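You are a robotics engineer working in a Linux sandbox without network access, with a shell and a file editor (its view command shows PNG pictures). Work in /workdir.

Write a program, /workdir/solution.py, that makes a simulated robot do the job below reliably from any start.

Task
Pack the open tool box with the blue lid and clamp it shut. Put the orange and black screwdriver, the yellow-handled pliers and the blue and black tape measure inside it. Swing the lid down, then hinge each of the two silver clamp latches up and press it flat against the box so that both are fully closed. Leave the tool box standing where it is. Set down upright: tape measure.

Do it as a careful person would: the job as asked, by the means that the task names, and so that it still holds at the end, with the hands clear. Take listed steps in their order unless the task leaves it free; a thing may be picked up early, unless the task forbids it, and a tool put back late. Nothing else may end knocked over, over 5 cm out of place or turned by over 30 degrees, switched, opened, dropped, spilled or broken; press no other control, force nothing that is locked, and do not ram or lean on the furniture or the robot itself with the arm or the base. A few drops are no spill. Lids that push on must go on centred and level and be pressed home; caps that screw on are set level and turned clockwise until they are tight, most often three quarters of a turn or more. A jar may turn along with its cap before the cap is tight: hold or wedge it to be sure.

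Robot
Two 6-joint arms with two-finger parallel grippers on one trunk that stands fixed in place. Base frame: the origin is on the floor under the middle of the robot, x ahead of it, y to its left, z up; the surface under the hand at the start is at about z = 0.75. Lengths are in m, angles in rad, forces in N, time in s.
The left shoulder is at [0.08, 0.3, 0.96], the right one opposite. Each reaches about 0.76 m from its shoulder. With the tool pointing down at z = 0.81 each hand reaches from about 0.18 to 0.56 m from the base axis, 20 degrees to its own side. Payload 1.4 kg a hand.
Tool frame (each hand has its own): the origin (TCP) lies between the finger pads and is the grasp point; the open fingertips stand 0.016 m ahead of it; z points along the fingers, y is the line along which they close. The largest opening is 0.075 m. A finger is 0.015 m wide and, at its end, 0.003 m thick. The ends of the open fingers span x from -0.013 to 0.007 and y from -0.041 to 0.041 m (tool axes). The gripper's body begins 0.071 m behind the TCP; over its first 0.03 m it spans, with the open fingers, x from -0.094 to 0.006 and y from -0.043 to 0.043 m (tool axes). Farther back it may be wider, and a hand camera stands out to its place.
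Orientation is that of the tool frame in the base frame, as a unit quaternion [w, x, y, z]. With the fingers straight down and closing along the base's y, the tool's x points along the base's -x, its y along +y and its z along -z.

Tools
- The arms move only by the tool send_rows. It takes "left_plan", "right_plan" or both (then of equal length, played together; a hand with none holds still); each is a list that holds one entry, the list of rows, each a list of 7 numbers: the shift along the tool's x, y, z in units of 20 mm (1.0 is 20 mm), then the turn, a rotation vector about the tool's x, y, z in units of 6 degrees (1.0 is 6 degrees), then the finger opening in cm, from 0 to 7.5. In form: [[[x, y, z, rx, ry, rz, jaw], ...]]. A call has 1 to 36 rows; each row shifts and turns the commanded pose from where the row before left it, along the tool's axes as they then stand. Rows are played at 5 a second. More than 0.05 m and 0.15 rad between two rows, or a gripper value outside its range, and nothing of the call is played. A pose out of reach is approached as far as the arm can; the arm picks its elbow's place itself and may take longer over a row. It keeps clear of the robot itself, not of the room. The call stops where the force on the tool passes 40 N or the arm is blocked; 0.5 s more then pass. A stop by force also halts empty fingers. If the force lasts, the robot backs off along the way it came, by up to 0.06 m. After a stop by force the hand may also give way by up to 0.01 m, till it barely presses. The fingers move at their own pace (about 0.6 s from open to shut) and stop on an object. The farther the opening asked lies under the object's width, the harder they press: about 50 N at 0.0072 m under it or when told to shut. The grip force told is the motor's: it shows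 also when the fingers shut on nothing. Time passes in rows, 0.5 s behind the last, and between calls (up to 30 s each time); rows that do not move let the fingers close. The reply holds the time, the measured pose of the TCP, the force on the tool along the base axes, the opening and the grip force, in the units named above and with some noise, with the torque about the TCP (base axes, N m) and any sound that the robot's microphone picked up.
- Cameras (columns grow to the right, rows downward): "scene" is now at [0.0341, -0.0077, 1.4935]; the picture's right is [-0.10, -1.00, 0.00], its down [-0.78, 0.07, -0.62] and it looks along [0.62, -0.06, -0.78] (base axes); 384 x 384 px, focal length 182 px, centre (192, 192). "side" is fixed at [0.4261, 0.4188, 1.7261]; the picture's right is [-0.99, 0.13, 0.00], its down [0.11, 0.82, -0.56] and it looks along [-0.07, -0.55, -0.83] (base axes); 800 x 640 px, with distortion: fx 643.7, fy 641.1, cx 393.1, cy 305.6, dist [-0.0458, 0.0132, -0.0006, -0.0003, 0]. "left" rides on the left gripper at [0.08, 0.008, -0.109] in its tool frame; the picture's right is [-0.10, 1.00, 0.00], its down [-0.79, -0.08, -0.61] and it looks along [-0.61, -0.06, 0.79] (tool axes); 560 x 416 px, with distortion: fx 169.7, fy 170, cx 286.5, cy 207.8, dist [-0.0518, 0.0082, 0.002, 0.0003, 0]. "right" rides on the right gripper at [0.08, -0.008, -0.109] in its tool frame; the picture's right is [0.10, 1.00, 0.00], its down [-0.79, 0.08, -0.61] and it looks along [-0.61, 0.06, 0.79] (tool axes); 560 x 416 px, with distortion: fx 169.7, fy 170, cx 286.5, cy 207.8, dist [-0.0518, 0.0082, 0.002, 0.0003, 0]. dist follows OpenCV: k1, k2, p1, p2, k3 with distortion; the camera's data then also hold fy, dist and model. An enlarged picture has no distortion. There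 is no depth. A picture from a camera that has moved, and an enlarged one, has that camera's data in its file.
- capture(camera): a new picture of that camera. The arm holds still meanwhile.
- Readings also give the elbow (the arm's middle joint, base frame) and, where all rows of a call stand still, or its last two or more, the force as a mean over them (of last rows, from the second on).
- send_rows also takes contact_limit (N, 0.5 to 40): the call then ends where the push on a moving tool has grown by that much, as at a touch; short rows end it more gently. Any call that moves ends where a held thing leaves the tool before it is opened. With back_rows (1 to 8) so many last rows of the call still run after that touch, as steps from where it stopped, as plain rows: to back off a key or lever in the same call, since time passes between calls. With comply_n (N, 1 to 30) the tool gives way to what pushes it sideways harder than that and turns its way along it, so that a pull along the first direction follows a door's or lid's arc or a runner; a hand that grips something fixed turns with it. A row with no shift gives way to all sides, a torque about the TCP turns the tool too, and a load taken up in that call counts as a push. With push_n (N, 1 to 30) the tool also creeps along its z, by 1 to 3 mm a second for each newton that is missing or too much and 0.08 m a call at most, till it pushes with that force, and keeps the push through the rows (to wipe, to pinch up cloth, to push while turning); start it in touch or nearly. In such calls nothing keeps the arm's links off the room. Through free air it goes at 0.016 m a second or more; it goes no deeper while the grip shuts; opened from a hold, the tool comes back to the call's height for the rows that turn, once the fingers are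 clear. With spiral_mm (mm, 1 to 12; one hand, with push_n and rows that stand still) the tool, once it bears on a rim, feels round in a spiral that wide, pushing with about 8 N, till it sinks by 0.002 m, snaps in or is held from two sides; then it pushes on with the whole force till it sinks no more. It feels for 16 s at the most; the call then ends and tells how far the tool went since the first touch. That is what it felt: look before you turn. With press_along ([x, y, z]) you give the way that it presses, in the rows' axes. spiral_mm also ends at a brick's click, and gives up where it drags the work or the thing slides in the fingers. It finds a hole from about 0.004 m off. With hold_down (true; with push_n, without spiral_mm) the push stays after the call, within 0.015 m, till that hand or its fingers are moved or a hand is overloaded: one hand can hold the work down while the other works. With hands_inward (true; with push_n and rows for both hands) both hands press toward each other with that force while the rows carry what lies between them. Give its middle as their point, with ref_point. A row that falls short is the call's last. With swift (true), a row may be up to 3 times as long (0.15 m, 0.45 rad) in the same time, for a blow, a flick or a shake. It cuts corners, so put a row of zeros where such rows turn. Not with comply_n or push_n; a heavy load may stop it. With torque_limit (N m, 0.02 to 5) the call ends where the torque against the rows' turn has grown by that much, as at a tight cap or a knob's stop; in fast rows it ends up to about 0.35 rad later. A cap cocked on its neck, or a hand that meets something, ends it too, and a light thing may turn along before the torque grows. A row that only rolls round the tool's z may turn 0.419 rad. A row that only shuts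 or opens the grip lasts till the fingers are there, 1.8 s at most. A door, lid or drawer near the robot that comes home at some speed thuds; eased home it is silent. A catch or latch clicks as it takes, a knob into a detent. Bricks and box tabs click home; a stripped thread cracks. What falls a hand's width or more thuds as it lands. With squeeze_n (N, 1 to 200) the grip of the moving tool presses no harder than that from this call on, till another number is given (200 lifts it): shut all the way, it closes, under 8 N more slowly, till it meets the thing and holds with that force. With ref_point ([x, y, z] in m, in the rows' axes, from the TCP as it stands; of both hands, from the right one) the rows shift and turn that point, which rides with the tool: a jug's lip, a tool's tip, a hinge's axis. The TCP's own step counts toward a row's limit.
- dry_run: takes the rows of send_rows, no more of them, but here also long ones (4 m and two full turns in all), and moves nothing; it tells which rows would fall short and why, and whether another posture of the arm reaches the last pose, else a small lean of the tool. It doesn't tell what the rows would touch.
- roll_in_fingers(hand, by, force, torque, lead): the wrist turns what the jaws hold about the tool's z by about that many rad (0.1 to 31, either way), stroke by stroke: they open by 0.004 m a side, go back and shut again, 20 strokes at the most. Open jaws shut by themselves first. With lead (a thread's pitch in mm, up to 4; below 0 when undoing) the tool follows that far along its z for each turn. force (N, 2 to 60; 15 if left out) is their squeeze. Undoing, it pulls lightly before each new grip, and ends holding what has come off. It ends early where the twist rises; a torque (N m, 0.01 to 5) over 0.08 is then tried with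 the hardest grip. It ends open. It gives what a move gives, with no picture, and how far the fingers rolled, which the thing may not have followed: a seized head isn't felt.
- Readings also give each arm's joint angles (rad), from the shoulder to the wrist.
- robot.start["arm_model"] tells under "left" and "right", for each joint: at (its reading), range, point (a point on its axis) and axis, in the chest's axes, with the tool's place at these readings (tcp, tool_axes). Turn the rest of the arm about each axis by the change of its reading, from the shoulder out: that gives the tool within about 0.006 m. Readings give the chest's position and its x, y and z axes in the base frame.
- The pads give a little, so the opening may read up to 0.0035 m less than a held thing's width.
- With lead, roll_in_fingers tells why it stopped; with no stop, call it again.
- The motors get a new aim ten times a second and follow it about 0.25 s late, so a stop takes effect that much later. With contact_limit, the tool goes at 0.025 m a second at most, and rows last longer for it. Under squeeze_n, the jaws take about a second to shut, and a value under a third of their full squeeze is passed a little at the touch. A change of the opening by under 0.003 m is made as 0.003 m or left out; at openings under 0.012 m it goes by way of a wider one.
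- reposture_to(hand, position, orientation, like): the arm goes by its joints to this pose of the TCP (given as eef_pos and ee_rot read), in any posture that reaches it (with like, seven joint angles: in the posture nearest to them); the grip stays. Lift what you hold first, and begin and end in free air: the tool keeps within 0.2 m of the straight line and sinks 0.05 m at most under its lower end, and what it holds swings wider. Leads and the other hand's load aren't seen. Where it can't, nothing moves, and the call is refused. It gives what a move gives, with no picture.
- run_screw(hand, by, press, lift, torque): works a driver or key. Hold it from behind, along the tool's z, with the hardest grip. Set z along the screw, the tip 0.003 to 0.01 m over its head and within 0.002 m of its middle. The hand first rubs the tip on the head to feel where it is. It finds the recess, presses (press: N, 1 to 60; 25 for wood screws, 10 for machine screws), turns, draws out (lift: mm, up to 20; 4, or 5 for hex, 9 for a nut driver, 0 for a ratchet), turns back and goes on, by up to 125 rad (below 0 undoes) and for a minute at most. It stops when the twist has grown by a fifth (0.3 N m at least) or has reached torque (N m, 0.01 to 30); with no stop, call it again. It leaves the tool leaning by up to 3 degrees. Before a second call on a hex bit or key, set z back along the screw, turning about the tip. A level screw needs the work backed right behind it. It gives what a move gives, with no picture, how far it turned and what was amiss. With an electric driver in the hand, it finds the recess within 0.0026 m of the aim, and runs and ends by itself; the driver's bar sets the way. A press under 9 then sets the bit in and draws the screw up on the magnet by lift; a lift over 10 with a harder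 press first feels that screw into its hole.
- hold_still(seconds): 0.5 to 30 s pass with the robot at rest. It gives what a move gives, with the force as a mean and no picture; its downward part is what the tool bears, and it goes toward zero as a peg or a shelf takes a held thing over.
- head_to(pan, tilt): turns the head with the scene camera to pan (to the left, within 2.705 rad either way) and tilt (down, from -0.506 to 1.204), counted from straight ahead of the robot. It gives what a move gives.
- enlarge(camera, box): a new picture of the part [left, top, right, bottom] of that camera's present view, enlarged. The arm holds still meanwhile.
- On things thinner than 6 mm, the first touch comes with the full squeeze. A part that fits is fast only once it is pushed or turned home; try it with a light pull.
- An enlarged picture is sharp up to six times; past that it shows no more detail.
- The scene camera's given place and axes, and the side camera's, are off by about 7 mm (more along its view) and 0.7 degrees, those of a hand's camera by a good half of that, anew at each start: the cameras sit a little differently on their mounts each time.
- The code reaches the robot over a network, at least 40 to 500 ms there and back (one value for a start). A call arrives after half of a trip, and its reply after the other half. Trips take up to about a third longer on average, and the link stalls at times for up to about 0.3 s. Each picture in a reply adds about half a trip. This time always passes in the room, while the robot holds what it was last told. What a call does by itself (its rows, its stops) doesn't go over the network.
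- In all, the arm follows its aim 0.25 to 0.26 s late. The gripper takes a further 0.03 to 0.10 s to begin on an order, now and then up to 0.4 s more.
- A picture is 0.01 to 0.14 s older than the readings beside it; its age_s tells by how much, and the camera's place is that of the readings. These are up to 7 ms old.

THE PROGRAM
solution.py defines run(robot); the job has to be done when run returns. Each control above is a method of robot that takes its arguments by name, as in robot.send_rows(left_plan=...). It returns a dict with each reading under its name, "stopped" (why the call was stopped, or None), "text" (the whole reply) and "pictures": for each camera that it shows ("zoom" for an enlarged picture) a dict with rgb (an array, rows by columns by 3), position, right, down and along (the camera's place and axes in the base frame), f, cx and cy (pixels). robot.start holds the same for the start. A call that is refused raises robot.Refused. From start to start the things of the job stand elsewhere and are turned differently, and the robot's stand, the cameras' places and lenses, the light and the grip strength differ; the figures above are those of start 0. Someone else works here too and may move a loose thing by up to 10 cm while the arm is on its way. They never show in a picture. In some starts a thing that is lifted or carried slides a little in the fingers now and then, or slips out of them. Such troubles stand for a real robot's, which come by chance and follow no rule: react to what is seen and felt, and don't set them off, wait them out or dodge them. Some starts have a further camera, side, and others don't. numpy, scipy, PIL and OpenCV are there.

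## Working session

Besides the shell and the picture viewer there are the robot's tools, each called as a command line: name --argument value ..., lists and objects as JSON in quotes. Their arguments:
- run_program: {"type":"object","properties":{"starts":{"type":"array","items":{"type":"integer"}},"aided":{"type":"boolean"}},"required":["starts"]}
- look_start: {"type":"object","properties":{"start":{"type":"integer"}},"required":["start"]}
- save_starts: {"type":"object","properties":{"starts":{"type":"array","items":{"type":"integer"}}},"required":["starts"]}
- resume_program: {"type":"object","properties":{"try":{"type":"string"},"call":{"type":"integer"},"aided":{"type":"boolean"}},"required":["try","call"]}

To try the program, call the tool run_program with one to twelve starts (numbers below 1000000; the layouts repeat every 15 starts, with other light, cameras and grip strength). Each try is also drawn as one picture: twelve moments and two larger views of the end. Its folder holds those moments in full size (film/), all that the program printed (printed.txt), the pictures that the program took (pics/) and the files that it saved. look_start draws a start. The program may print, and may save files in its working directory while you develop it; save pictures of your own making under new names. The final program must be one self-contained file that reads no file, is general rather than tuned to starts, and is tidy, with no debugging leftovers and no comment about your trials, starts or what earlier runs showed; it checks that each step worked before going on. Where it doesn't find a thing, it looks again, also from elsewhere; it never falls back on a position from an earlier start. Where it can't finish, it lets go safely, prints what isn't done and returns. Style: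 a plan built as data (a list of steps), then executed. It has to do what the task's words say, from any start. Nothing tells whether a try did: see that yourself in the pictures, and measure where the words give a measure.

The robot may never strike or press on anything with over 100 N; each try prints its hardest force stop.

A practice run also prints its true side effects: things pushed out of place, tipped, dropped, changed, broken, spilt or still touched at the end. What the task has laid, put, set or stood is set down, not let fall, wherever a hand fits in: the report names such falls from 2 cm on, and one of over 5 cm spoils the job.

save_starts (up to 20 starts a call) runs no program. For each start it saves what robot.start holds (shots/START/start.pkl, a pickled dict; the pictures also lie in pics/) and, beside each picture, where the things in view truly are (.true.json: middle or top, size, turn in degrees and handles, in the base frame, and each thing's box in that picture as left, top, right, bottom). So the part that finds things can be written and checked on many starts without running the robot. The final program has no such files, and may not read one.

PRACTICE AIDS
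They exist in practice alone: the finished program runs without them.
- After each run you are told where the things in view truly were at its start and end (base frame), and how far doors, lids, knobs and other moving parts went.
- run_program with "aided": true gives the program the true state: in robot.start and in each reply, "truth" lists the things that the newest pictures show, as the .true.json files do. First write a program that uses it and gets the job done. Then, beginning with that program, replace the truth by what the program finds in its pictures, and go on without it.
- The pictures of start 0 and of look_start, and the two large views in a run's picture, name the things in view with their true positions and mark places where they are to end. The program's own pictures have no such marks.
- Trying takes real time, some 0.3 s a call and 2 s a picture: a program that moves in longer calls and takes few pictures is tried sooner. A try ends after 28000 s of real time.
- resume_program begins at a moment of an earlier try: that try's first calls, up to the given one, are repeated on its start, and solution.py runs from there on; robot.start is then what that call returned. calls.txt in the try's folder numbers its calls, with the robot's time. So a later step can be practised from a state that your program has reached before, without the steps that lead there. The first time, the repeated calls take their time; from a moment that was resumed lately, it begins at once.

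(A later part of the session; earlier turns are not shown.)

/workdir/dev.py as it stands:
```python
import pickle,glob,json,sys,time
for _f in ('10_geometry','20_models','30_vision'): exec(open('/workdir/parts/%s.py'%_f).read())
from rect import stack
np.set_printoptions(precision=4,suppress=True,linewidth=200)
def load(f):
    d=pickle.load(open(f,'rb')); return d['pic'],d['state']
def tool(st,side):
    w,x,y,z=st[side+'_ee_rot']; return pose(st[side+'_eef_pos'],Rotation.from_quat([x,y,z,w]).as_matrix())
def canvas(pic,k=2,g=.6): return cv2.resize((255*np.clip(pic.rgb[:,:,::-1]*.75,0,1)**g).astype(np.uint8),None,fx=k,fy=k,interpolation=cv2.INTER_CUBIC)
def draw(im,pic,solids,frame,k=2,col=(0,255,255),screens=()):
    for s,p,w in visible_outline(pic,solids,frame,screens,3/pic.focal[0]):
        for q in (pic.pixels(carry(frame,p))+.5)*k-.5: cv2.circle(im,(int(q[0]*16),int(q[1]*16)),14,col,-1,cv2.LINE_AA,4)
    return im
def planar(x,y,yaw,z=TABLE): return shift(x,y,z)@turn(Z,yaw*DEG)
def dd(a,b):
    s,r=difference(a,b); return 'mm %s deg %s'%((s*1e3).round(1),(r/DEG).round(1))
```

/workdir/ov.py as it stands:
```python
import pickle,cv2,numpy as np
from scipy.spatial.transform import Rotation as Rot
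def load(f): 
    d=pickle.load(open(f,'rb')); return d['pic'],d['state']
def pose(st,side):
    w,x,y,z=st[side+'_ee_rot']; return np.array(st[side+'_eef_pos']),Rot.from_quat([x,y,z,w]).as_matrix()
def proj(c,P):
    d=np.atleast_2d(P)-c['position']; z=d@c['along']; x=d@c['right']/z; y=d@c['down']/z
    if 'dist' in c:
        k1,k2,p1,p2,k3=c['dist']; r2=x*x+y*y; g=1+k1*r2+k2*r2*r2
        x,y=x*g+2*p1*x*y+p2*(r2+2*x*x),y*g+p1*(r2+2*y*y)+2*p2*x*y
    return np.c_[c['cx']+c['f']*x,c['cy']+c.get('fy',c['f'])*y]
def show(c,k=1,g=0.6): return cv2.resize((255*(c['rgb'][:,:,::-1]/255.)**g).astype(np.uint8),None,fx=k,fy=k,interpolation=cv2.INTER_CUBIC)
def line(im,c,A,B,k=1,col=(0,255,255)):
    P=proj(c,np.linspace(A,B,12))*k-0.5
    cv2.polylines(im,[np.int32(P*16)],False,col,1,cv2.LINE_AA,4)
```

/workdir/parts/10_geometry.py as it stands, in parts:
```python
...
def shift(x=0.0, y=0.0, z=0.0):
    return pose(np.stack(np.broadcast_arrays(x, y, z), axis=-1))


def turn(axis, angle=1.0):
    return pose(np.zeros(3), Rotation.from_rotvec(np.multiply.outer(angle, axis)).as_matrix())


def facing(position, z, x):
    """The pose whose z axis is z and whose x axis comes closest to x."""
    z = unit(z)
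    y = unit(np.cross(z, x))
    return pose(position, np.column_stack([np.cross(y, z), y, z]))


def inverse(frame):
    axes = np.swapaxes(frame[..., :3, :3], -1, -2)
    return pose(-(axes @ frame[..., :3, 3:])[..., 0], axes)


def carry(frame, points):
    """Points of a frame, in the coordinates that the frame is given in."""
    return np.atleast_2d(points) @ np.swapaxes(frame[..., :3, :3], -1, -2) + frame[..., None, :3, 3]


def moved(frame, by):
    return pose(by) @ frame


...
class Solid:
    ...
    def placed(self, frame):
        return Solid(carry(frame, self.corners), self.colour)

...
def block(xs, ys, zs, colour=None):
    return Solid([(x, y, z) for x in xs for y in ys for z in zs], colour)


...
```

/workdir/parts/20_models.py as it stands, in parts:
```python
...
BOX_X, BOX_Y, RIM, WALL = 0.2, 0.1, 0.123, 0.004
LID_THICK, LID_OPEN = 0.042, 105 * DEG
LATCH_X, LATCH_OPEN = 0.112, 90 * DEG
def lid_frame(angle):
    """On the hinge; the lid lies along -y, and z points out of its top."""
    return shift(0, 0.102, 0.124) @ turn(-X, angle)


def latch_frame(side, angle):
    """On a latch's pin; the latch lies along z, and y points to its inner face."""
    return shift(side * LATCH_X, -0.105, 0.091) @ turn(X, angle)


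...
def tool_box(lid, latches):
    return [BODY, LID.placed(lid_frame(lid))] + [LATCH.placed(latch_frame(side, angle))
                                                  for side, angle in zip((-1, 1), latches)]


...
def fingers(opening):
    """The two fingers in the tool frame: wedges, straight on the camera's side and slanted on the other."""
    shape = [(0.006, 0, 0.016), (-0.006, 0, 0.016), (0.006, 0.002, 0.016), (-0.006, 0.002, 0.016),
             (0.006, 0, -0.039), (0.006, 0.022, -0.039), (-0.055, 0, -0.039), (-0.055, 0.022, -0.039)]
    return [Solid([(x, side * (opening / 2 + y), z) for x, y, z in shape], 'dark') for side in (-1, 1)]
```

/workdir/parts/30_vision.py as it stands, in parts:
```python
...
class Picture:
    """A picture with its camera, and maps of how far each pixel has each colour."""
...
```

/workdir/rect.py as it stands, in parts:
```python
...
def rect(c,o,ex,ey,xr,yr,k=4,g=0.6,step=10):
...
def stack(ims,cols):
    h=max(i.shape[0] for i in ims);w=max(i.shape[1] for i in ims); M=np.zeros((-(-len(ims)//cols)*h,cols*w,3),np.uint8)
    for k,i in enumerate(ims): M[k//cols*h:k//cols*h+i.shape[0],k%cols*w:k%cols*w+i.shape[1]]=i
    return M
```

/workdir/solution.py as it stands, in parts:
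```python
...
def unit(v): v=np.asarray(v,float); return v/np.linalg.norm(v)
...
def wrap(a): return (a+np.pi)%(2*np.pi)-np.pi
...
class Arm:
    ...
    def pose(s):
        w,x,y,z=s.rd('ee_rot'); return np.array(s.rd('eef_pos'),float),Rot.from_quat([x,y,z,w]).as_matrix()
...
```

View /workdir/v/a.png

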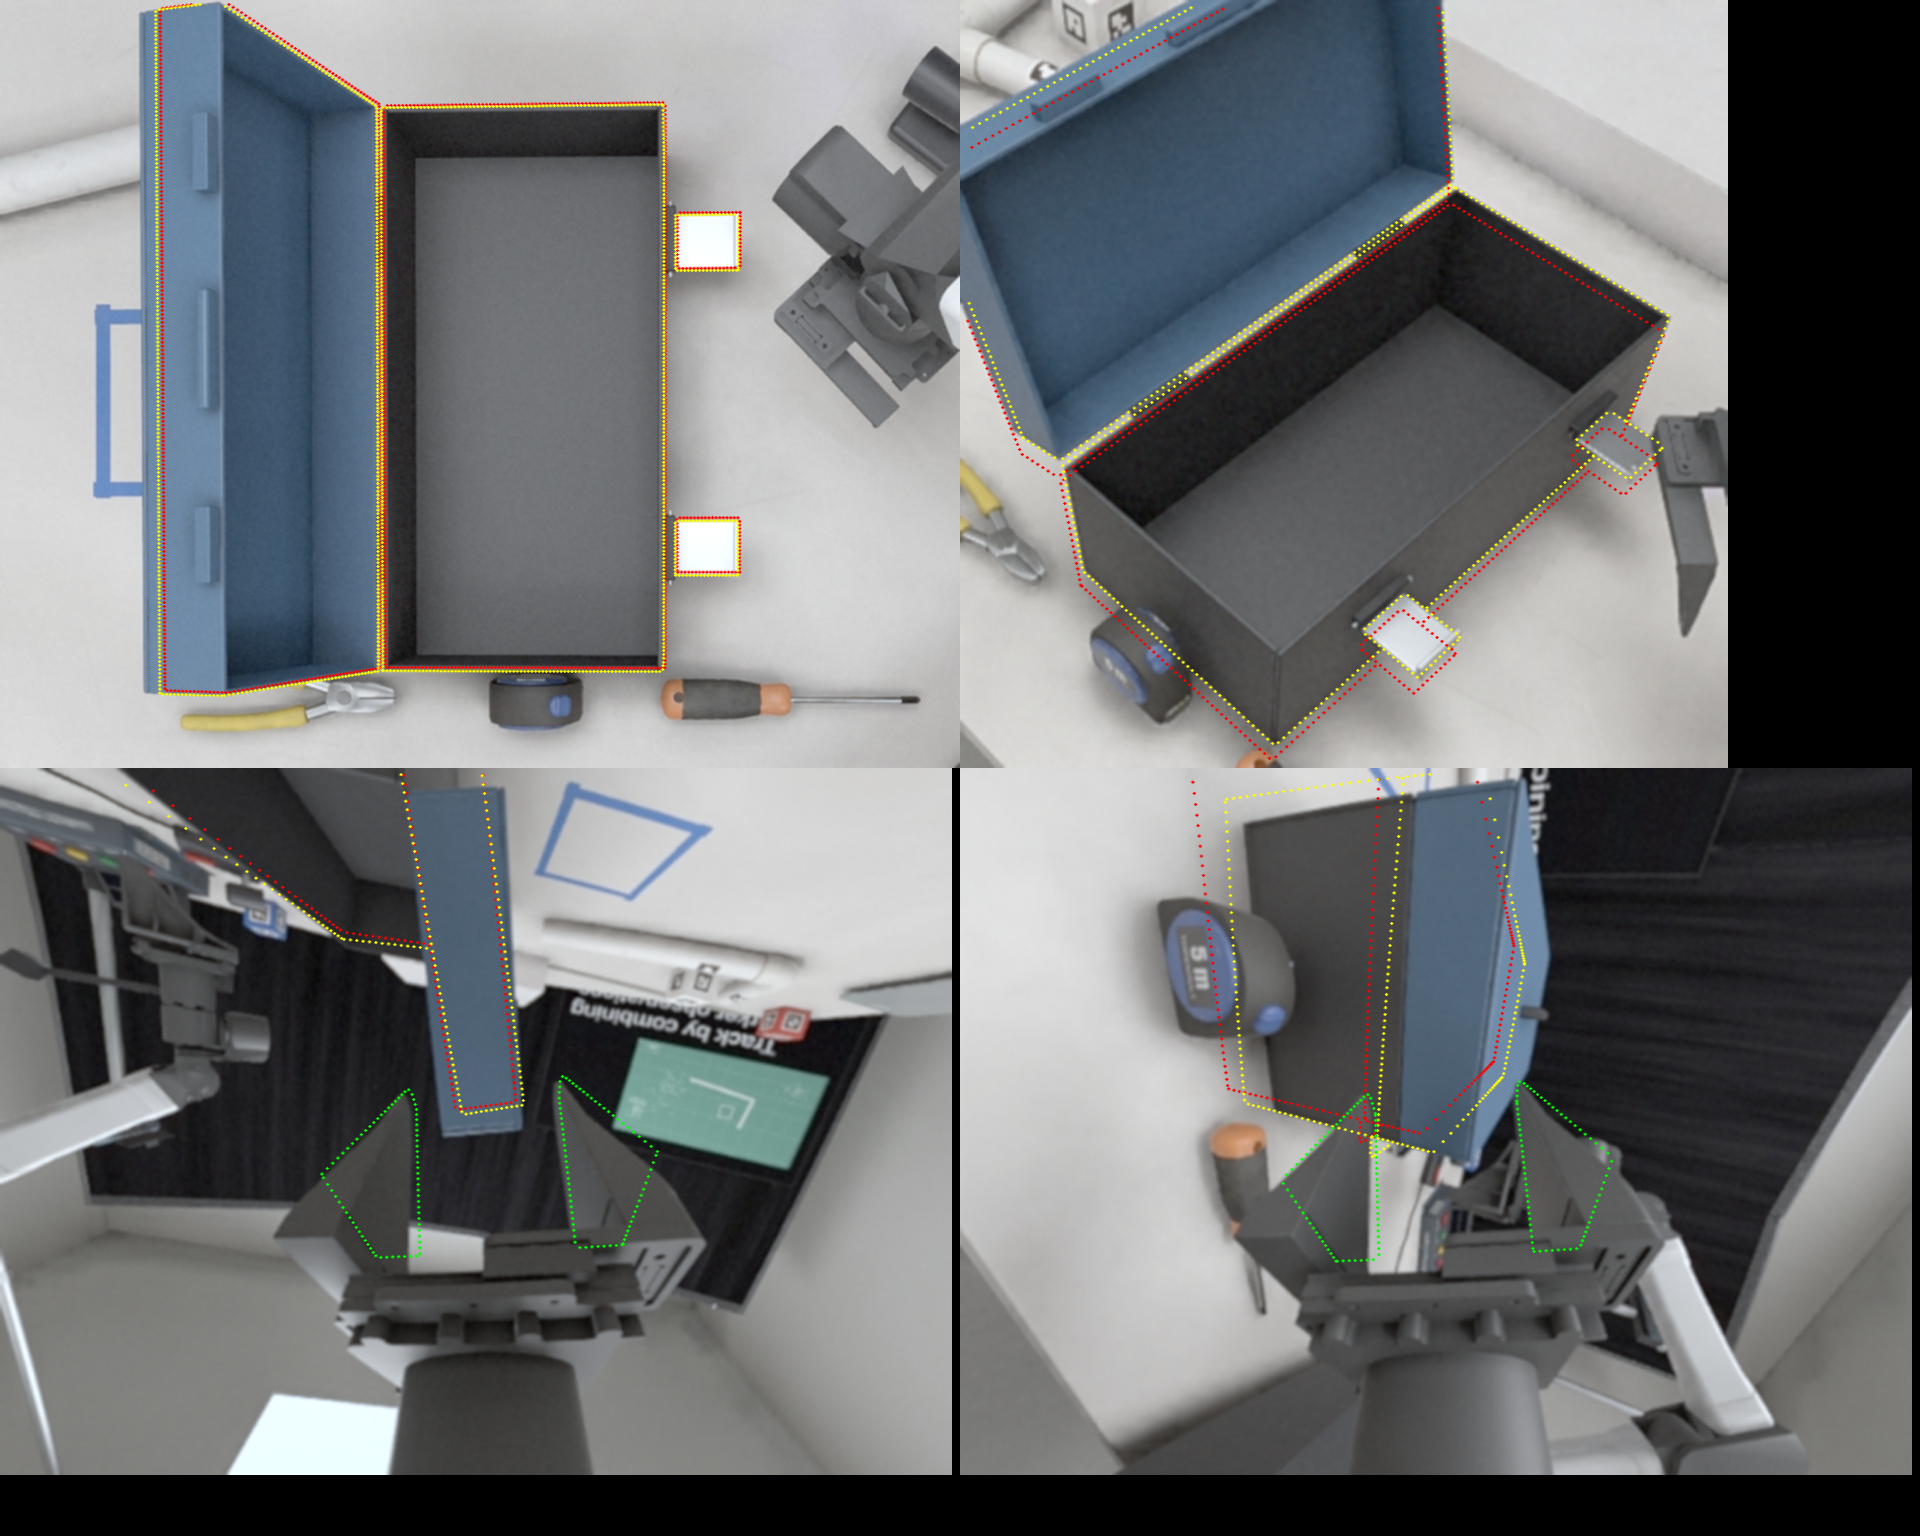

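```bash
cd /workdir && cat > t.py <<'E'
from dev import *
import dev
B=planar(.587,-.092,-45); ims=[]
def model(th,a,n0=0,hx=.2): return [BODY,block((-hx,hx),(-.202,-.002),(n0,th),'blue').placed(lid_frame(a))]+tool_box(a,(LATCH_OPEN,)*2)[2:]
for f,k in(('runs/014_start4/side_box.pkl',1.2),('runs/014_start4/scene_box.pkl',2),('runs/006_start1/h0.pkl',1.7),('runs/006_start1/h3.pkl',1.7),('runs/006_start1/z3.pkl',1.2),('runs/006_start1/z4.pkl',2)):
    d,st=load(f); P=Picture(d); hand='/h' in f; a=0 if f[-6:-4] in('h3','z3','z4') else LID_OPEN; best=None
    for th in(.048,.05,.052,.054,.056):
        M=model(th,a); G=B
        for reach in(.05,.03,.01):
            F=Fit(P,M,G,[.015]*3+[.07]*3,pivot=P.eye,reach=reach); G=F.pose
        print(f,th,round(F.support,2),F.count,dd(B,F.pose))
        if best is None or F.support>best[0].support: best=F,M
    F,M=best
    im=canvas(P,k); draw(im,P,M,B,k,(0,0,255)); draw(im,P,M,F.pose,k); ims.append(im)
    if hand: T=tool(st,'left'); print('  true tool - read',dd(T,B@inverse(F.pose)@T))
cv2.imwrite('v/a.png',cv2.resize(stack(ims,3),None,fx=.7,fy=.7,interpolation=cv2.INTER_AREA))
E
python3 t.py
```

```text
runs/014_start4/side_box.pkl 0.048 0.71 217 mm [-3.4  0.3  5.5] deg [-1.3  1.4  0. ]
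runs/014_start4/side_box.pkl 0.05 0.82 217 mm [-2.3  1.6  5. ] deg [-0.6  0.9  0. ]
runs/014_start4/side_box.pkl 0.052 0.83 217 mm [-1.4  2.5  4.1] deg [-0.1  0.4  0. ]
runs/014_start4/side_box.pkl 0.054 0.79 217 mm [-0.8  2.7  2.5] deg [0.1 0.1 0. ]
runs/014_start4/side_box.pkl 0.056 0.78 218 mm [0.  3.6 2.1] deg [ 0.6 -0.3  0.1]
runs/014_start4/scene_box.pkl 0.048 0.7 172 mm [ 3.3 -1.1 12.6] deg [-0.   0.2 -0. ]
runs/014_start4/scene_box.pkl 0.05 0.79 170 mm [ 4.6 -1.6 11.1] deg [-0.1  0.2 -0.1]
runs/014_start4/scene_box.pkl 0.052 0.79 170 mm [ 5.7 -2.2 10. ] deg [-0.2  0.2 -0.1]
runs/014_start4/scene_box.pkl 0.054 0.79 171 mm [ 6.7 -2.7  8.7] deg [-0.3  0.2 -0.2]
runs/014_start4/scene_box.pkl 0.056 0.75 170 mm [ 7.4 -3.2  7.6] deg [-0.4  0.2 -0.2]
runs/006_start1/h0.pkl 0.048 0.85 104 mm [ 7.  15.  17.4] deg [-1.  -5.   1.3]
runs/006_start1/h0.pkl 0.05 0.88 106 mm [ 9.8 11.4 18.1] deg [-0.6 -4.6  1.2]
runs/006_start1/h0.pkl 0.052 0.86 109 mm [14.3  7.8 19.1] deg [-0.2 -4.3  1.5]
runs/006_start1/h0.pkl 0.054 0.78 117 mm [18.7  2.8 19.7] deg [ 0.7 -4.1  1. ]
runs/006_start1/h0.pkl 0.056 0.87 118 mm [19.7  2.1 19.9] deg [ 0.6 -3.9  1.4]
  true tool - read mm [ 19.6 -12.9 -10.3] deg [ 0.6  4.6 -1.2]
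runs/006_start1/h3.pkl 0.048 0.66 146 mm [ -1.1 -19.1  42.6] deg [-5.  -2.6  0.5]
runs/006_start1/h3.pkl 0.05 0.7 154 mm [  4.1 -24.3  39.8] deg [-4.6 -3.2  2. ]
runs/006_start1/h3.pkl 0.052 0.76 154 mm [  3.5 -24.7  38.8] deg [-4.5 -2.9  1.7]
runs/006_start1/h3.pkl 0.054 0.78 155 mm [  2.9 -25.3  37.7] deg [-4.4 -2.6  1.4]
runs/006_start1/h3.pkl 0.056 0.8 157 mm [  2.5 -25.6  36.3] deg [-4.3 -2.3  1.2]
  true tool - read mm [  7.2  18.1 -16.7] deg [ 4.3  2.3 -1.2]
runs/006_start1/z3.pkl 0.048 0.49 192 mm [7.2 0.4 6.3] deg [0.4 0.1 0.9]
runs/006_start1/z3.pkl 0.05 0.49 192 mm [7.6 0.5 3.6] deg [0.5 0.1 0.9]
runs/006_start1/z3.pkl 0.052 0.49 192 mm [7.9 0.5 1.2] deg [0.5 0.1 0.9]
runs/006_start1/z3.pkl 0.054 0.52 191 mm [ 8.1  0.7 -0.9] deg [0.6 0.1 0.9]
runs/006_start1/z3.pkl 0.056 0.51 192 mm [ 8.3  0.7 -3. ] deg [0.6 0.  0.9]
runs/006_start1/z4.pkl 0.048 0.54 194 mm [  1.2 -11.3   9.8] deg [-0.1  0.   0.3]
runs/006_start1/z4.pkl 0.05 0.56 194 mm [  3.4 -11.7   6.2] deg [-0.  -0.   0.4]
runs/006_start1/z4.pkl 0.052 0.57 194 mm [  4.6 -11.8   3.5] deg [ 0.1 -0.   0.4]
runs/006_start1/z4.pkl 0.054 0.56 195 mm [  5.6 -12.    0.8] deg [0.1 0.  0.4]
runs/006_start1/z4.pkl 0.056 0.56 196 mm [  6.6 -12.2  -1.9] deg [0.1 0.1 0.4]
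```

View /workdir/v/a.png

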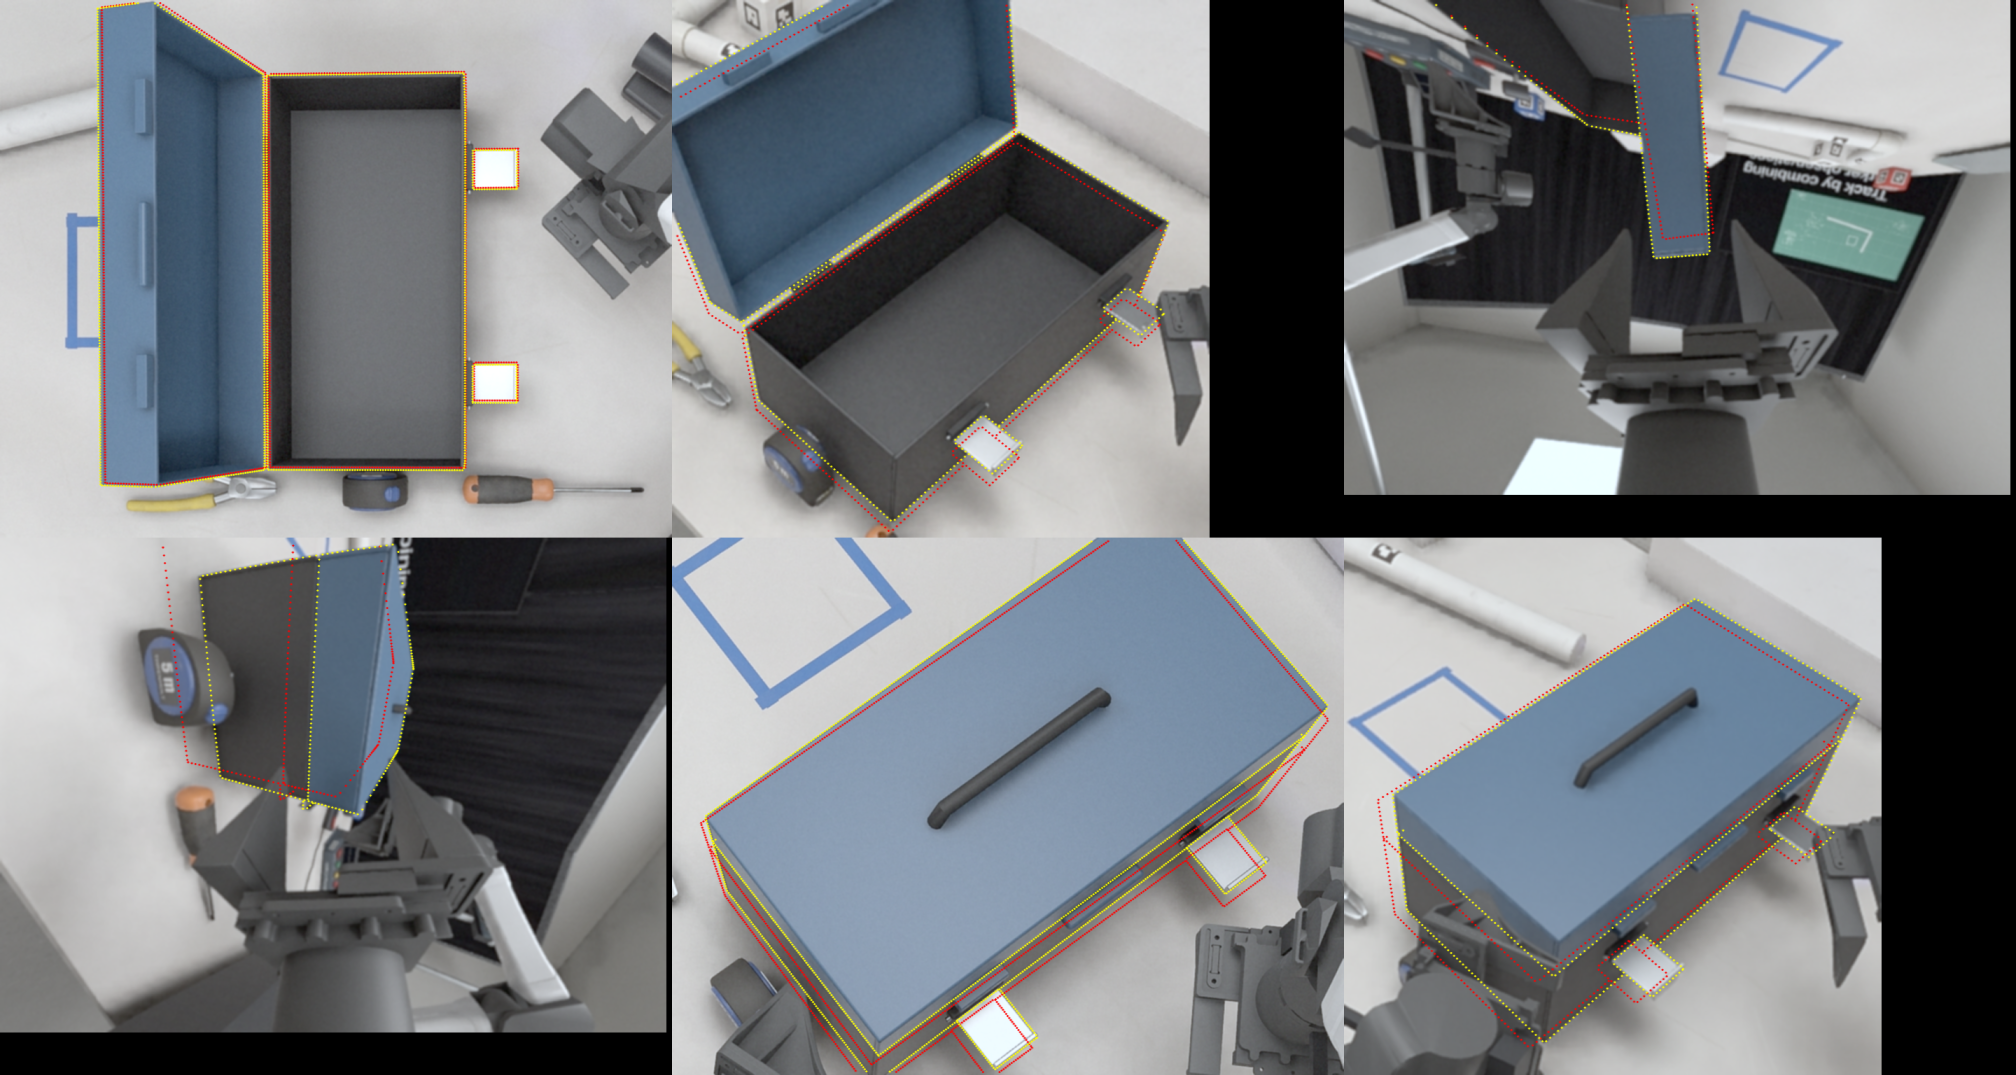

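```bash
cd /workdir && sed -i 's/LID_THICK, LID_OPEN = 0.042/LID_THICK, LID_OPEN = 0.052/' parts/20_models.py && cat > t.py <<'E'
from dev import *
ims=[]
for s,side in((3,'right'),(4,'right'),(5,'left'),(12,'right')):
    st=pickle.load(open(f'shots/{s}/start.pkl','rb')); P=Picture(st['pictures'][side]); T=tool(st,side)
    M=fingers(st[side+'_opening']); F=Fit(P,M,T,[.005]*3+[0]*3,reach=.01); print(F.support,F.count,(inverse(T)@F.pose)[:3,3]*1e3, st[side+'_opening'])
    im=canvas(P,4,.5); draw(im,P,M,F.pose,4); ims.append(im[650:1400,560:1760])
cv2.imwrite('v/a.png',cv2.resize(stack(ims,2),None,fx=.8,fy=.8,interpolation=cv2.INTER_AREA))
E
python3 t.py
```

```text
0.4496124031007752 129 [-2.7881  1.466   0.922 ] 0.0749
0.4015748031496063 127 [-5.4574 -2.1525 -1.3399] 0.075
0.5648854961832062 131 [-2.2035  0.1821 -6.3475] 0.0751
0.4552238805970149 134 [ 3.5841 -5.3689 -2.3096] 0.075
```

View /workdir/v/a.png

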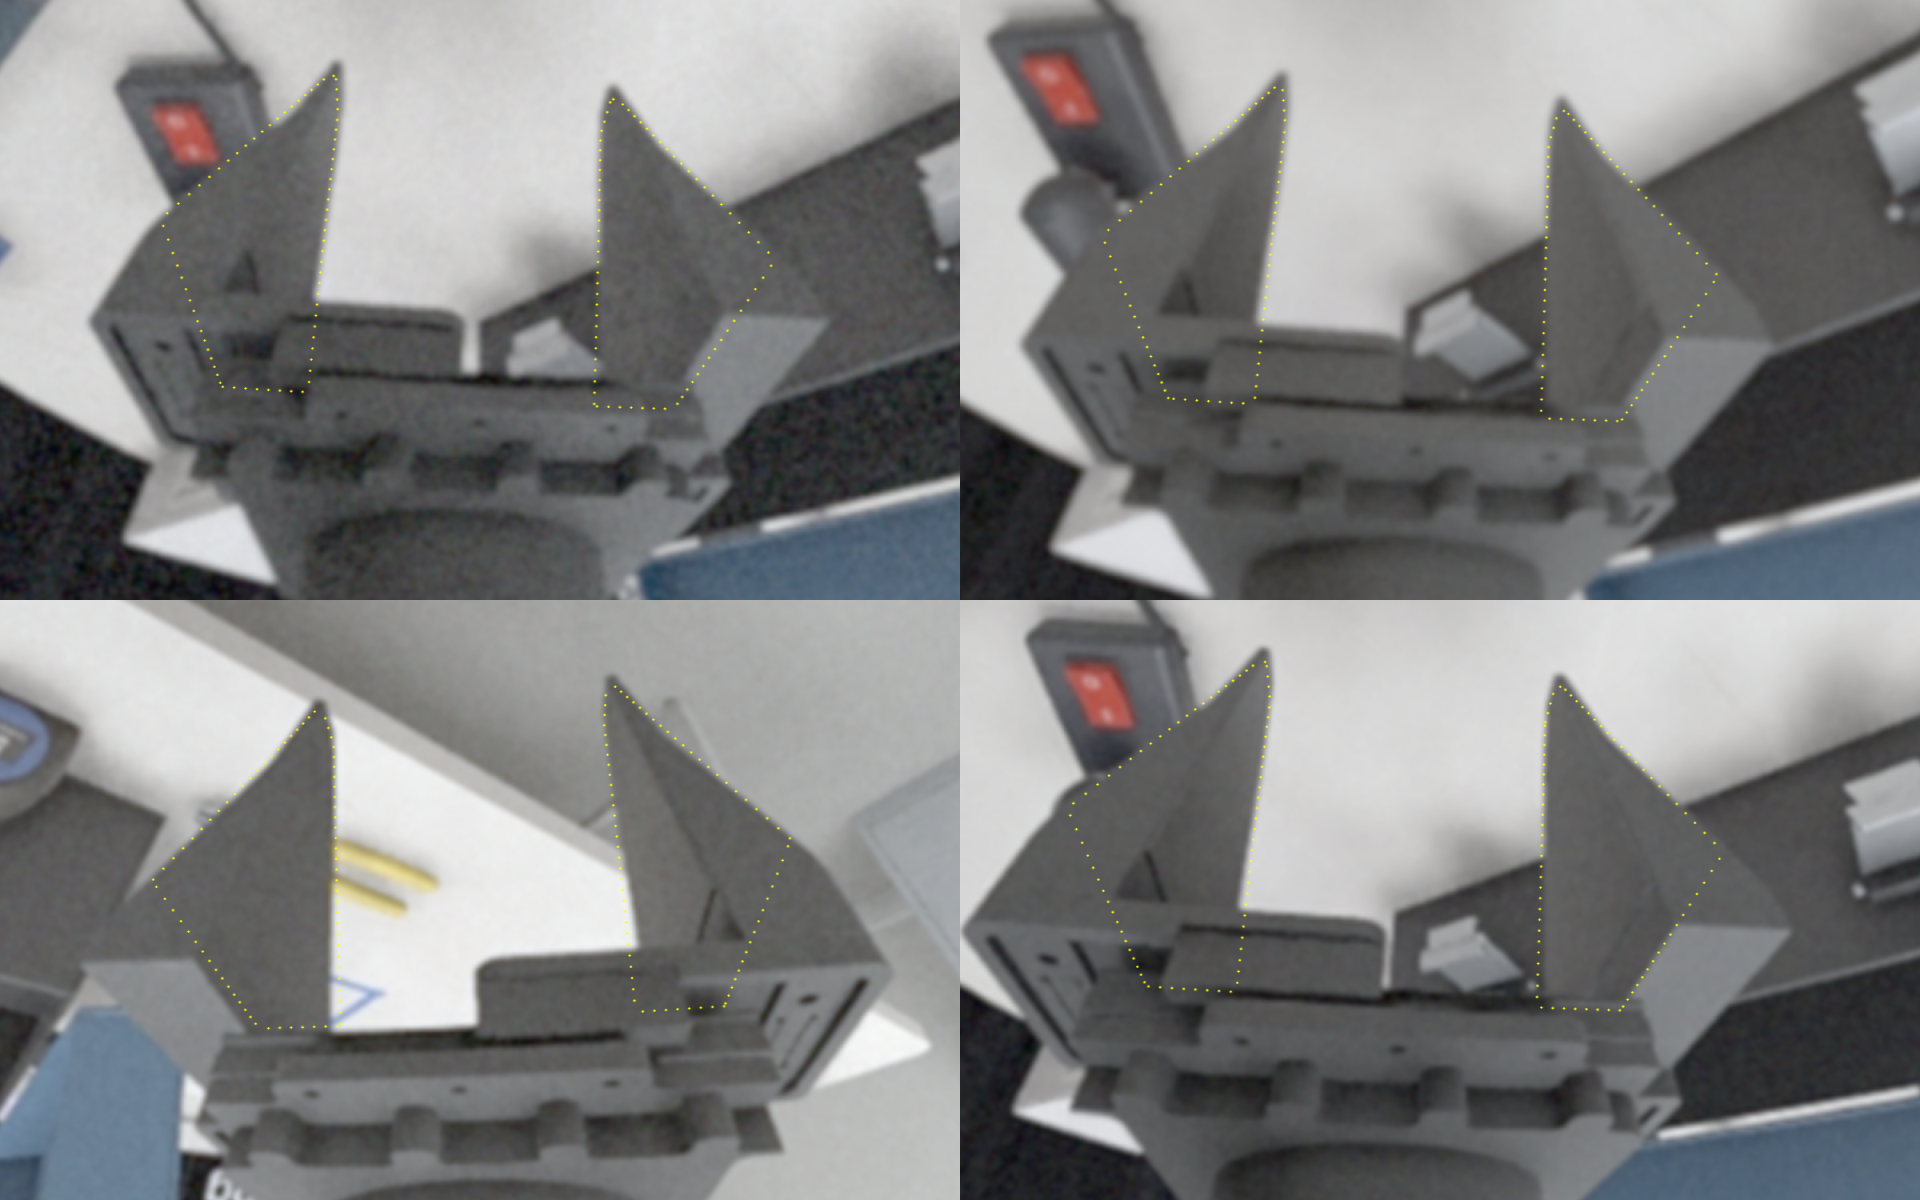

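```bash
cd /workdir
cat > parts/40_reach.py <<'E'


# ---------------------------------------------------------------------------------------------
# Reach and clearance
# ---------------------------------------------------------------------------------------------

WIDE = 0.075
DOWN = facing(np.zeros(3), -Z, -X)


def dot(a, b):
    return np.sum(a * b, axis=-1)


class Kinematics:
    """Closed-form inverse kinematics of one arm, with its sizes taken from the robot's own model."""

    def __init__(self, model, chest):
        points, axes = np.array(model['point']) + chest, np.array(model['axis'])
        tool = facing(np.array(model['tcp']) + chest, *np.array(model['tool_axes'])[[2, 0]])
        wrist = points[6] + axes[6] * dot(points[5] - points[6], axes[6])
        joints = [0, 1, 3, 4, 5, 6]
        self.base = np.append(points[0, :2], points[1, 2])
        self.shoulder = np.linalg.norm(points[1] - self.base)
        self.upper, self.fore, self.link = np.linalg.norm(np.diff([*points[[1, 3, 4]], wrist], axis=0), axis=1)
        self.wrist = carry(inverse(tool), wrist)[0]
        self.signs = np.round([axes[0, 2], -1, -1, -1, axes[5, 0], -axes[6, 2]])
        self.zeros = np.array(model['at'])[joints] - self.signs * self.solve(tool)[0]
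        self.low, self.high = np.array(model['range'])[joints].T

    def solve(self, tool):
        """The joints' angles, the reach to spare, and the places of elbow, forearm's end and wrist motor."""
        wrist, z = carry(tool, self.wrist)[..., 0, :], tool[..., :3, 2]
        out = unit((wrist - self.base) * [1, 1, 0])
        across = np.cross(Z, out)
        link = unit(z - dot(z, across)[..., None] * across)
        shoulder, end = self.base + self.shoulder * out, wrist - self.link * link
        far, high = dot(end - shoulder, out), (end - shoulder)[..., 2]
        span = np.hypot(far, high)
        bend = (self.upper ** 2 + span ** 2 - self.fore ** 2) / (2 * self.upper * span)
        upper = np.arctan2(high, far) + np.arccos(np.clip(bend, -1, 1))
        fore = np.arctan2(high - self.upper * np.sin(upper), far - self.upper * np.cos(upper))
        back = np.cross(across, link)
        angles = np.stack([np.arctan2(out[..., 1], out[..., 0]), upper, wrap(fore - upper),
                           wrap(np.arctan2(link[..., 2], dot(link, out)) - fore),
                           np.arcsin(np.clip(dot(z, across), -1, 1)),
                           np.arctan2(dot(np.cross(z, back), tool[..., :3, 0]), dot(back, tool[..., :3, 0]))], -1)
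        elbow = shoulder + self.upper * (np.cos(upper)[..., None] * out + np.sin(upper)[..., None] * Z)
        return angles, self.upper + self.fore - span, np.stack([elbow, end, wrist - 0.07 * back], axis=-2)

    def margin(self, tool):
        """The room to the nearest joint limit in rad, with 0.1 m of spare reach counting as 1 rad."""
        angles, spare, _ = self.solve(tool)
        angles = self.zeros + self.signs * angles
        return np.minimum(np.minimum(angles - self.low, self.high - angles).min(axis=-1), 10 * spare)

    def balls(self, tool, opening):
        """Centres and radii of balls that cover the hand and the forearm."""
        hand = hand_balls(opening)
        mix = np.array([[0.75, 0.25, 0], [0.5, 0.5, 0], [0.25, 0.75, 0], [0, 1, 0], [0, 0, 1]])
        centres = np.concatenate([carry(tool, hand[:, :3]), mix @ self.solve(tool)[2]], axis=-2)
        return centres, np.append(hand[:, 3], [0.045, 0.045, 0.045, 0.05, 0.045])


def hand_balls(opening):
    """Rows of (x, y, z, radius) in the tool frame; the bulky parts include a margin."""
    finger = [(0.003 - 0.001 * k, opening / 2 + radius - 0.001, z, radius, 0.003 + slant)
              for k, (z, radius, slant) in enumerate([(0.013, 0.0025, 0), (0.005, 0.0035, 0.007),
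                                                      (-0.005, 0.0055, 0.015), (-0.018, 0.008, 0.025),
                                                      (-0.035, 0.011, 0.042), (-0.058, 0.015, 0.072)])]
    fingers_ = [(x, side * y, z, radius) for side in (-1, 1) for front, y, z, radius, slant in finger
                for x in np.linspace(front, -slant, 2 + int(slant / 0.022))]
    body = [(x, y, -0.083, 0.027) for x in (-0.012, -0.044, -0.076) for y in (-0.028, 0, 0.028)]
    rest = [(-0.044, 0, -0.12, 0.04), (-0.044, 0, -0.166, 0.045), (0.015, 0, -0.125, 0.02),
            (0.05, 0, -0.125, 0.02), (0.088, 0, -0.117, 0.03)]
    return np.array(fingers_ + body + rest)


class Obstacle:
    """A cuboid to keep clear of."""

    def __init__(self, frame, xs, ys, zs):
        low, high = np.array([xs, ys, zs]).T
        self.inward, self.half = inverse(frame @ pose((low + high) / 2)), (high - low) / 2

    def distance(self, points):
        beyond = np.abs(points @ self.inward[:3, :3].T + self.inward[:3, 3]) - self.half
        return np.linalg.norm(np.maximum(beyond, 0), axis=-1) + np.minimum(beyond.max(axis=-1), 0)


PLATFORM = Obstacle(np.eye(4), (-0.2, 0.16), (-0.45, 0.45), (0.86, 0.905))
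WALLS = [((-BOX_X, BOX_X), (side * BOX_Y - WALL * (side > 0), side * BOX_Y + WALL * (side < 0)), (0, RIM))
         for side in (-1, 1)] + [
        ((side * BOX_X - WALL * (side > 0), side * BOX_X + WALL * (side < 0)), (-BOX_Y, BOX_Y), (0, RIM))
         for side in (-1, 1)]


def box_obstacles(box, lid, latches):
    return [Obstacle(box, *wall) for wall in WALLS] + [
        Obstacle(box @ lid_frame(lid), (-BOX_X, BOX_X), (-0.202, 0), (0, LID_THICK)),
        Obstacle(box @ lid_frame(lid), (-0.07, 0.07), (-0.112, -0.092), (0, 0.085))] + [
        Obstacle(box @ latch_frame(side, angle), (-0.025, 0.025), (-0.023, 0.004), (-0.005, 0.052))
        for side, angle in zip((-1, 1), latches)]


def clearance(centres, radii, obstacles):
    return np.min([(obstacle.distance(centres) - radii).min(axis=-1) for obstacle in obstacles], axis=0)
E
sed -i "s/('10_geometry','20_models','30_vision')/('10_geometry','20_models','30_vision','40_reach')/" dev.py
cat >> dev.py <<'E'
LAY={0:(.552,-.198),1:(.587,-.092),3:(.622,-.057),5:(.622,-.127),6:(.516,-.163)}
def start(s): return pickle.load(open('/workdir/shots/%d/start.pkl'%s,'rb'))
def kins(s=0):
    st=start(s); return {k:Kinematics(st['arm_model'][k],np.array(st['chest position'])) for k in('left','right')}
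E
cat > t.py <<'E'
from dev import *
K=kins(); rng=np.random.default_rng(0)
rel={'sd':shift(-.23,-.144)@turn(Z,-np.pi/2),'pl':shift(-.236,.2)@turn(Z,-np.pi/2),'tp':shift(-.2305,0)@turn(Z,-np.pi/2)}
balls={'sd':np.array([(x,0,.0155,.017) for x in(-.035,-.01,.015,.038)]+[(x,0,.0155,.006) for x in(.07,.09,.11,.13,.147)]),
 'pl':np.array([(x,y,.008,.01) for x in(-.08,-.06,-.04,-.02) for y in(-.018,.018)]+[(0,0,.008,.022),(.03,0,.008,.014),(.055,0,.008,.014),(.075,0,.008,.011)]),
 'tp':np.array([(x,0,z,.022) for x in(-.018,.018) for z in(.018,.045)])}
def room(k,T,w,obs):
    c,r=k.balls(T,w); return np.minimum(clearance(c,r,obs),np.where(r>.009,c[...,2]-TABLE-r,1).min(-1))
ims=[]
for name in rel:
  for s in LAY:
    B=planar(*LAY[s],-45); obs=box_obstacles(B,LID_OPEN,(LATCH_OPEN,)*2)+[PLATFORM]; T=B@rel[name]
    im=np.zeros((200,400,3),np.uint8)+40
    for side,k in K.items():
        tilt,flip,lean=[a.ravel() for a in np.meshgrid(np.arange(-45,46,5)*DEG,[0,np.pi],np.array([-20,0,20] if name=='tp' else [-20,-10,0,10,20] if name=='sd' else [-5,0,5])*DEG)]
        h={'sd':.019,'pl':.018,'tp':.05}[name]
        G=shift(0,0,h)@turn(Y,tilt)@turn(Z,flip)@DOWN
        if name=='tp': e=shift(0,-.016*np.sign(lean),0); pick=T@e@turn(X,lean)@inverse(e)@G
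        else: G=shift(0,0,h)@turn(X,lean)@shift(0,0,-h)@G; pick=T@G
        m=np.minimum(k.margin(pick),k.margin(moved(pick,.14*Z))); c=room(k,pick,.07,obs); ok=(m>.1)&(c>-.002)
        n=4000; P=B@shift(rng.uniform(-.19,.19,n),rng.uniform(-.09,.09,n),.004)@turn(Z,rng.uniform(-np.pi,np.pi,n))
        P=P[clearance(carry(P,balls[name][:,:3]),balls[name][:,3],obs)>.01][:500]
        good=0
        if ok.any():
            Q=P[:,None]@G[ok][None]; mm=np.minimum(k.margin(Q),k.margin(moved(Q,.14*Z))); i,j=np.nonzero(mm>.1)
            if len(i):
                cc=room(k,Q[i,j],.055,obs); g=cc>.006; good=len(set(i[g]))
                for p in P[sorted(set(i[g]))]:
                    l=inverse(B)@p; a=np.array([200+l[0,3]*1e3,100-l[1,3]*1e3]); b=a+12*np.array([l[0,0],-l[1,0]]); col=(0,255,0) if side=='left' else (0,128,255)
                    cv2.line(im,tuple(a.astype(int)),tuple(b.astype(int)),col,1,cv2.LINE_AA); cv2.circle(im,tuple(a.astype(int)),2,col,-1)
        print(name,s,side,'grasps',ok.sum(),'places',good,[(round(a/DEG),round(f/DEG),round(l/DEG),round(x*1e3)) for a,f,l,x in zip(tilt[ok],flip[ok],lean[ok],c[ok])][::max(1,ok.sum()//5)])
    cv2.putText(im,f'{name} {s}',(300,15),0,.5,(255,255,255)); im[0]=im[:,0]=255; ims.append(im)
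cv2.imwrite('v/a.png',stack(ims,5))
E
time python3 t.py
```

```text
sd 0 left grasps 17 places 0 [(-30, 0, 20, 2), (-20, 0, 0, 0), (-15, 0, 10, 11), (-10, 0, 20, 18), (0, 0, 10, 19), (5, 0, 20, 5)]
sd 0 right grasps 14 places 154 [(30, 180, 20, 1), (35, 180, -10, 1), (35, 180, 10, 1), (40, 180, -20, 0), (40, 180, 0, 9), (45, 180, -20, 0), (45, 180, 0, 10)]
sd 1 left grasps 40 places 0 [(-30, 0, 20, 2), (-15, 0, 20, 16), (0, 0, 10, 22), (15, 0, 0, 14), (25, 0, 20, 5)]
sd 1 right grasps 16 places 85 [(30, 180, 20, 1), (35, 180, 0, 1), (40, 180, -20, 0), (40, 180, 10, 9), (45, 180, -10, 9), (45, 180, 20, 8)]
sd 3 left grasps 49 places 1 [(-30, 0, 20, 2), (-10, 0, 0, 0), (5, 0, 0, 6), (20, 0, 0, 17), (35, 0, 0, 8), (40, 180, 20, 14)]
sd 3 right grasps 16 places 18 [(30, 180, 20, 1), (35, 180, 0, 1), (40, 180, -20, 0), (40, 180, 10, 9), (45, 180, -10, 9), (45, 180, 20, 8)]
sd 5 left grasps 36 places 0 [(-30, 0, 20, 2), (-15, 0, 10, 11), (-5, 0, 20, 25), (10, 0, 20, 18), (30, 0, 10, 8), (40, 180, 20, 14)]
sd 5 right grasps 16 places 46 [(30, 180, 20, 1), (35, 180, 0, 1), (40, 180, -20, 0), (40, 180, 10, 9), (45, 180, -10, 9), (45, 180, 20, 8)]
sd 6 left grasps 6 places 0 [(-30, 0, 20, 2), (-25, 0, 10, -1), (-20, 0, 0, 0), (-20, 0, 10, 2), (-15, 0, 0, 0), (-10, 0, 0, 0)]
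sd 6 right grasps 8 places 132 [(35, 180, -20, 1), (35, 180, -10, 1), (35, 180, 0, 1), (40, 180, -20, 0), (40, 180, -10, 9), (40, 180, 0, -1), (45, 180, -20, 0), (45, 180, -10, 5)]
pl 0 left grasps 2 places 0 [(10, 180, 5, 13), (15, 180, 5, 3)]
pl 0 right grasps 1 places 30 [(45, 180, 5, -2)]
pl 1 left grasps 2 places 0 [(15, 180, 5, 12), (20, 180, 5, -2)]
pl 1 right grasps 0 places 0 []
pl 3 left grasps 0 places 0 []
pl 3 right grasps 0 places 0 []
pl 5 left grasps 0 places 0 []
pl 5 right grasps 0 places 0 []
pl 6 left grasps 8 places 0 [(-10, 180, 5, 17), (-5, 180, 5, 17), (0, 180, 0, 6), (0, 180, 5, 16), (5, 180, 0, 2), (5, 180, 5, 15), (10, 180, 5, 13), (15, 180, 5, 6)]
pl 6 right grasps 1 places 24 [(45, 180, 5, -2)]
tp 0 left grasps 24 places 0 [(-40, 0, 20, 3), (-20, 0, 20, 6), (0, 0, 20, 7), (-10, 180, 20, 3), (10, 180, 20, 7), (30, 180, 20, 5)]
tp 0 right grasps 9 places 57 [(5, 180, 20, 7), (10, 180, 20, 7), (15, 180, 20, 7), (20, 180, 20, 6), (25, 180, 20, 6), (30, 180, 20, 5), (35, 180, 20, 4), (40, 180, 20, 3), (45, 180, 20, 2)]
tp 1 left grasps 21 places 4 [(-25, 0, 20, 6), (-5, 0, 20, 7), (15, 0, 20, 0), (5, 180, 20, 7), (25, 180, 20, 6), (45, 180, 20, 2)]
tp 1 right grasps 5 places 4 [(25, 180, 20, 6), (30, 180, 20, 5), (35, 180, 20, 4), (40, 180, 20, 3), (45, 180, 20, 2)]
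tp 3 left grasps 18 places 1 [(-10, 0, 20, 7), (5, 0, 20, 5), (-10, 180, 20, 2), (5, 180, 20, 7), (20, 180, 20, 6), (35, 180, 20, 4)]
tp 3 right grasps 3 places 0 [(35, 180, 20, 4), (40, 180, 20, 3), (45, 180, 20, 2)]
tp 5 left grasps 21 places 0 [(-25, 0, 20, 6), (-5, 0, 20, 7), (15, 0, 20, 0), (5, 180, 20, 7), (25, 180, 20, 6), (45, 180, 20, 2)]
tp 5 right grasps 5 places 1 [(25, 180, 20, 6), (30, 180, 20, 5), (35, 180, 20, 4), (40, 180, 20, 3), (45, 180, 20, 2)]
tp 6 left grasps 24 places 8 [(-40, 0, 20, 3), (-20, 0, 20, 6), (0, 0, 20, 7), (-10, 180, 20, 3), (10, 180, 20, 7), (30, 180, 20, 5)]
tp 6 right grasps 9 places 58 [(5, 180, 20, 7), (10, 180, 20, 7), (15, 180, 20, 7), (20, 180, 20, 6), (25, 180, 20, 6), (30, 180, 20, 5), (35, 180, 20, 4), (40, 180, 20, 3), (45, 180, 20, 2)]
real	0m2.622s
user	0m2.263s
sys	0m0.206s
```

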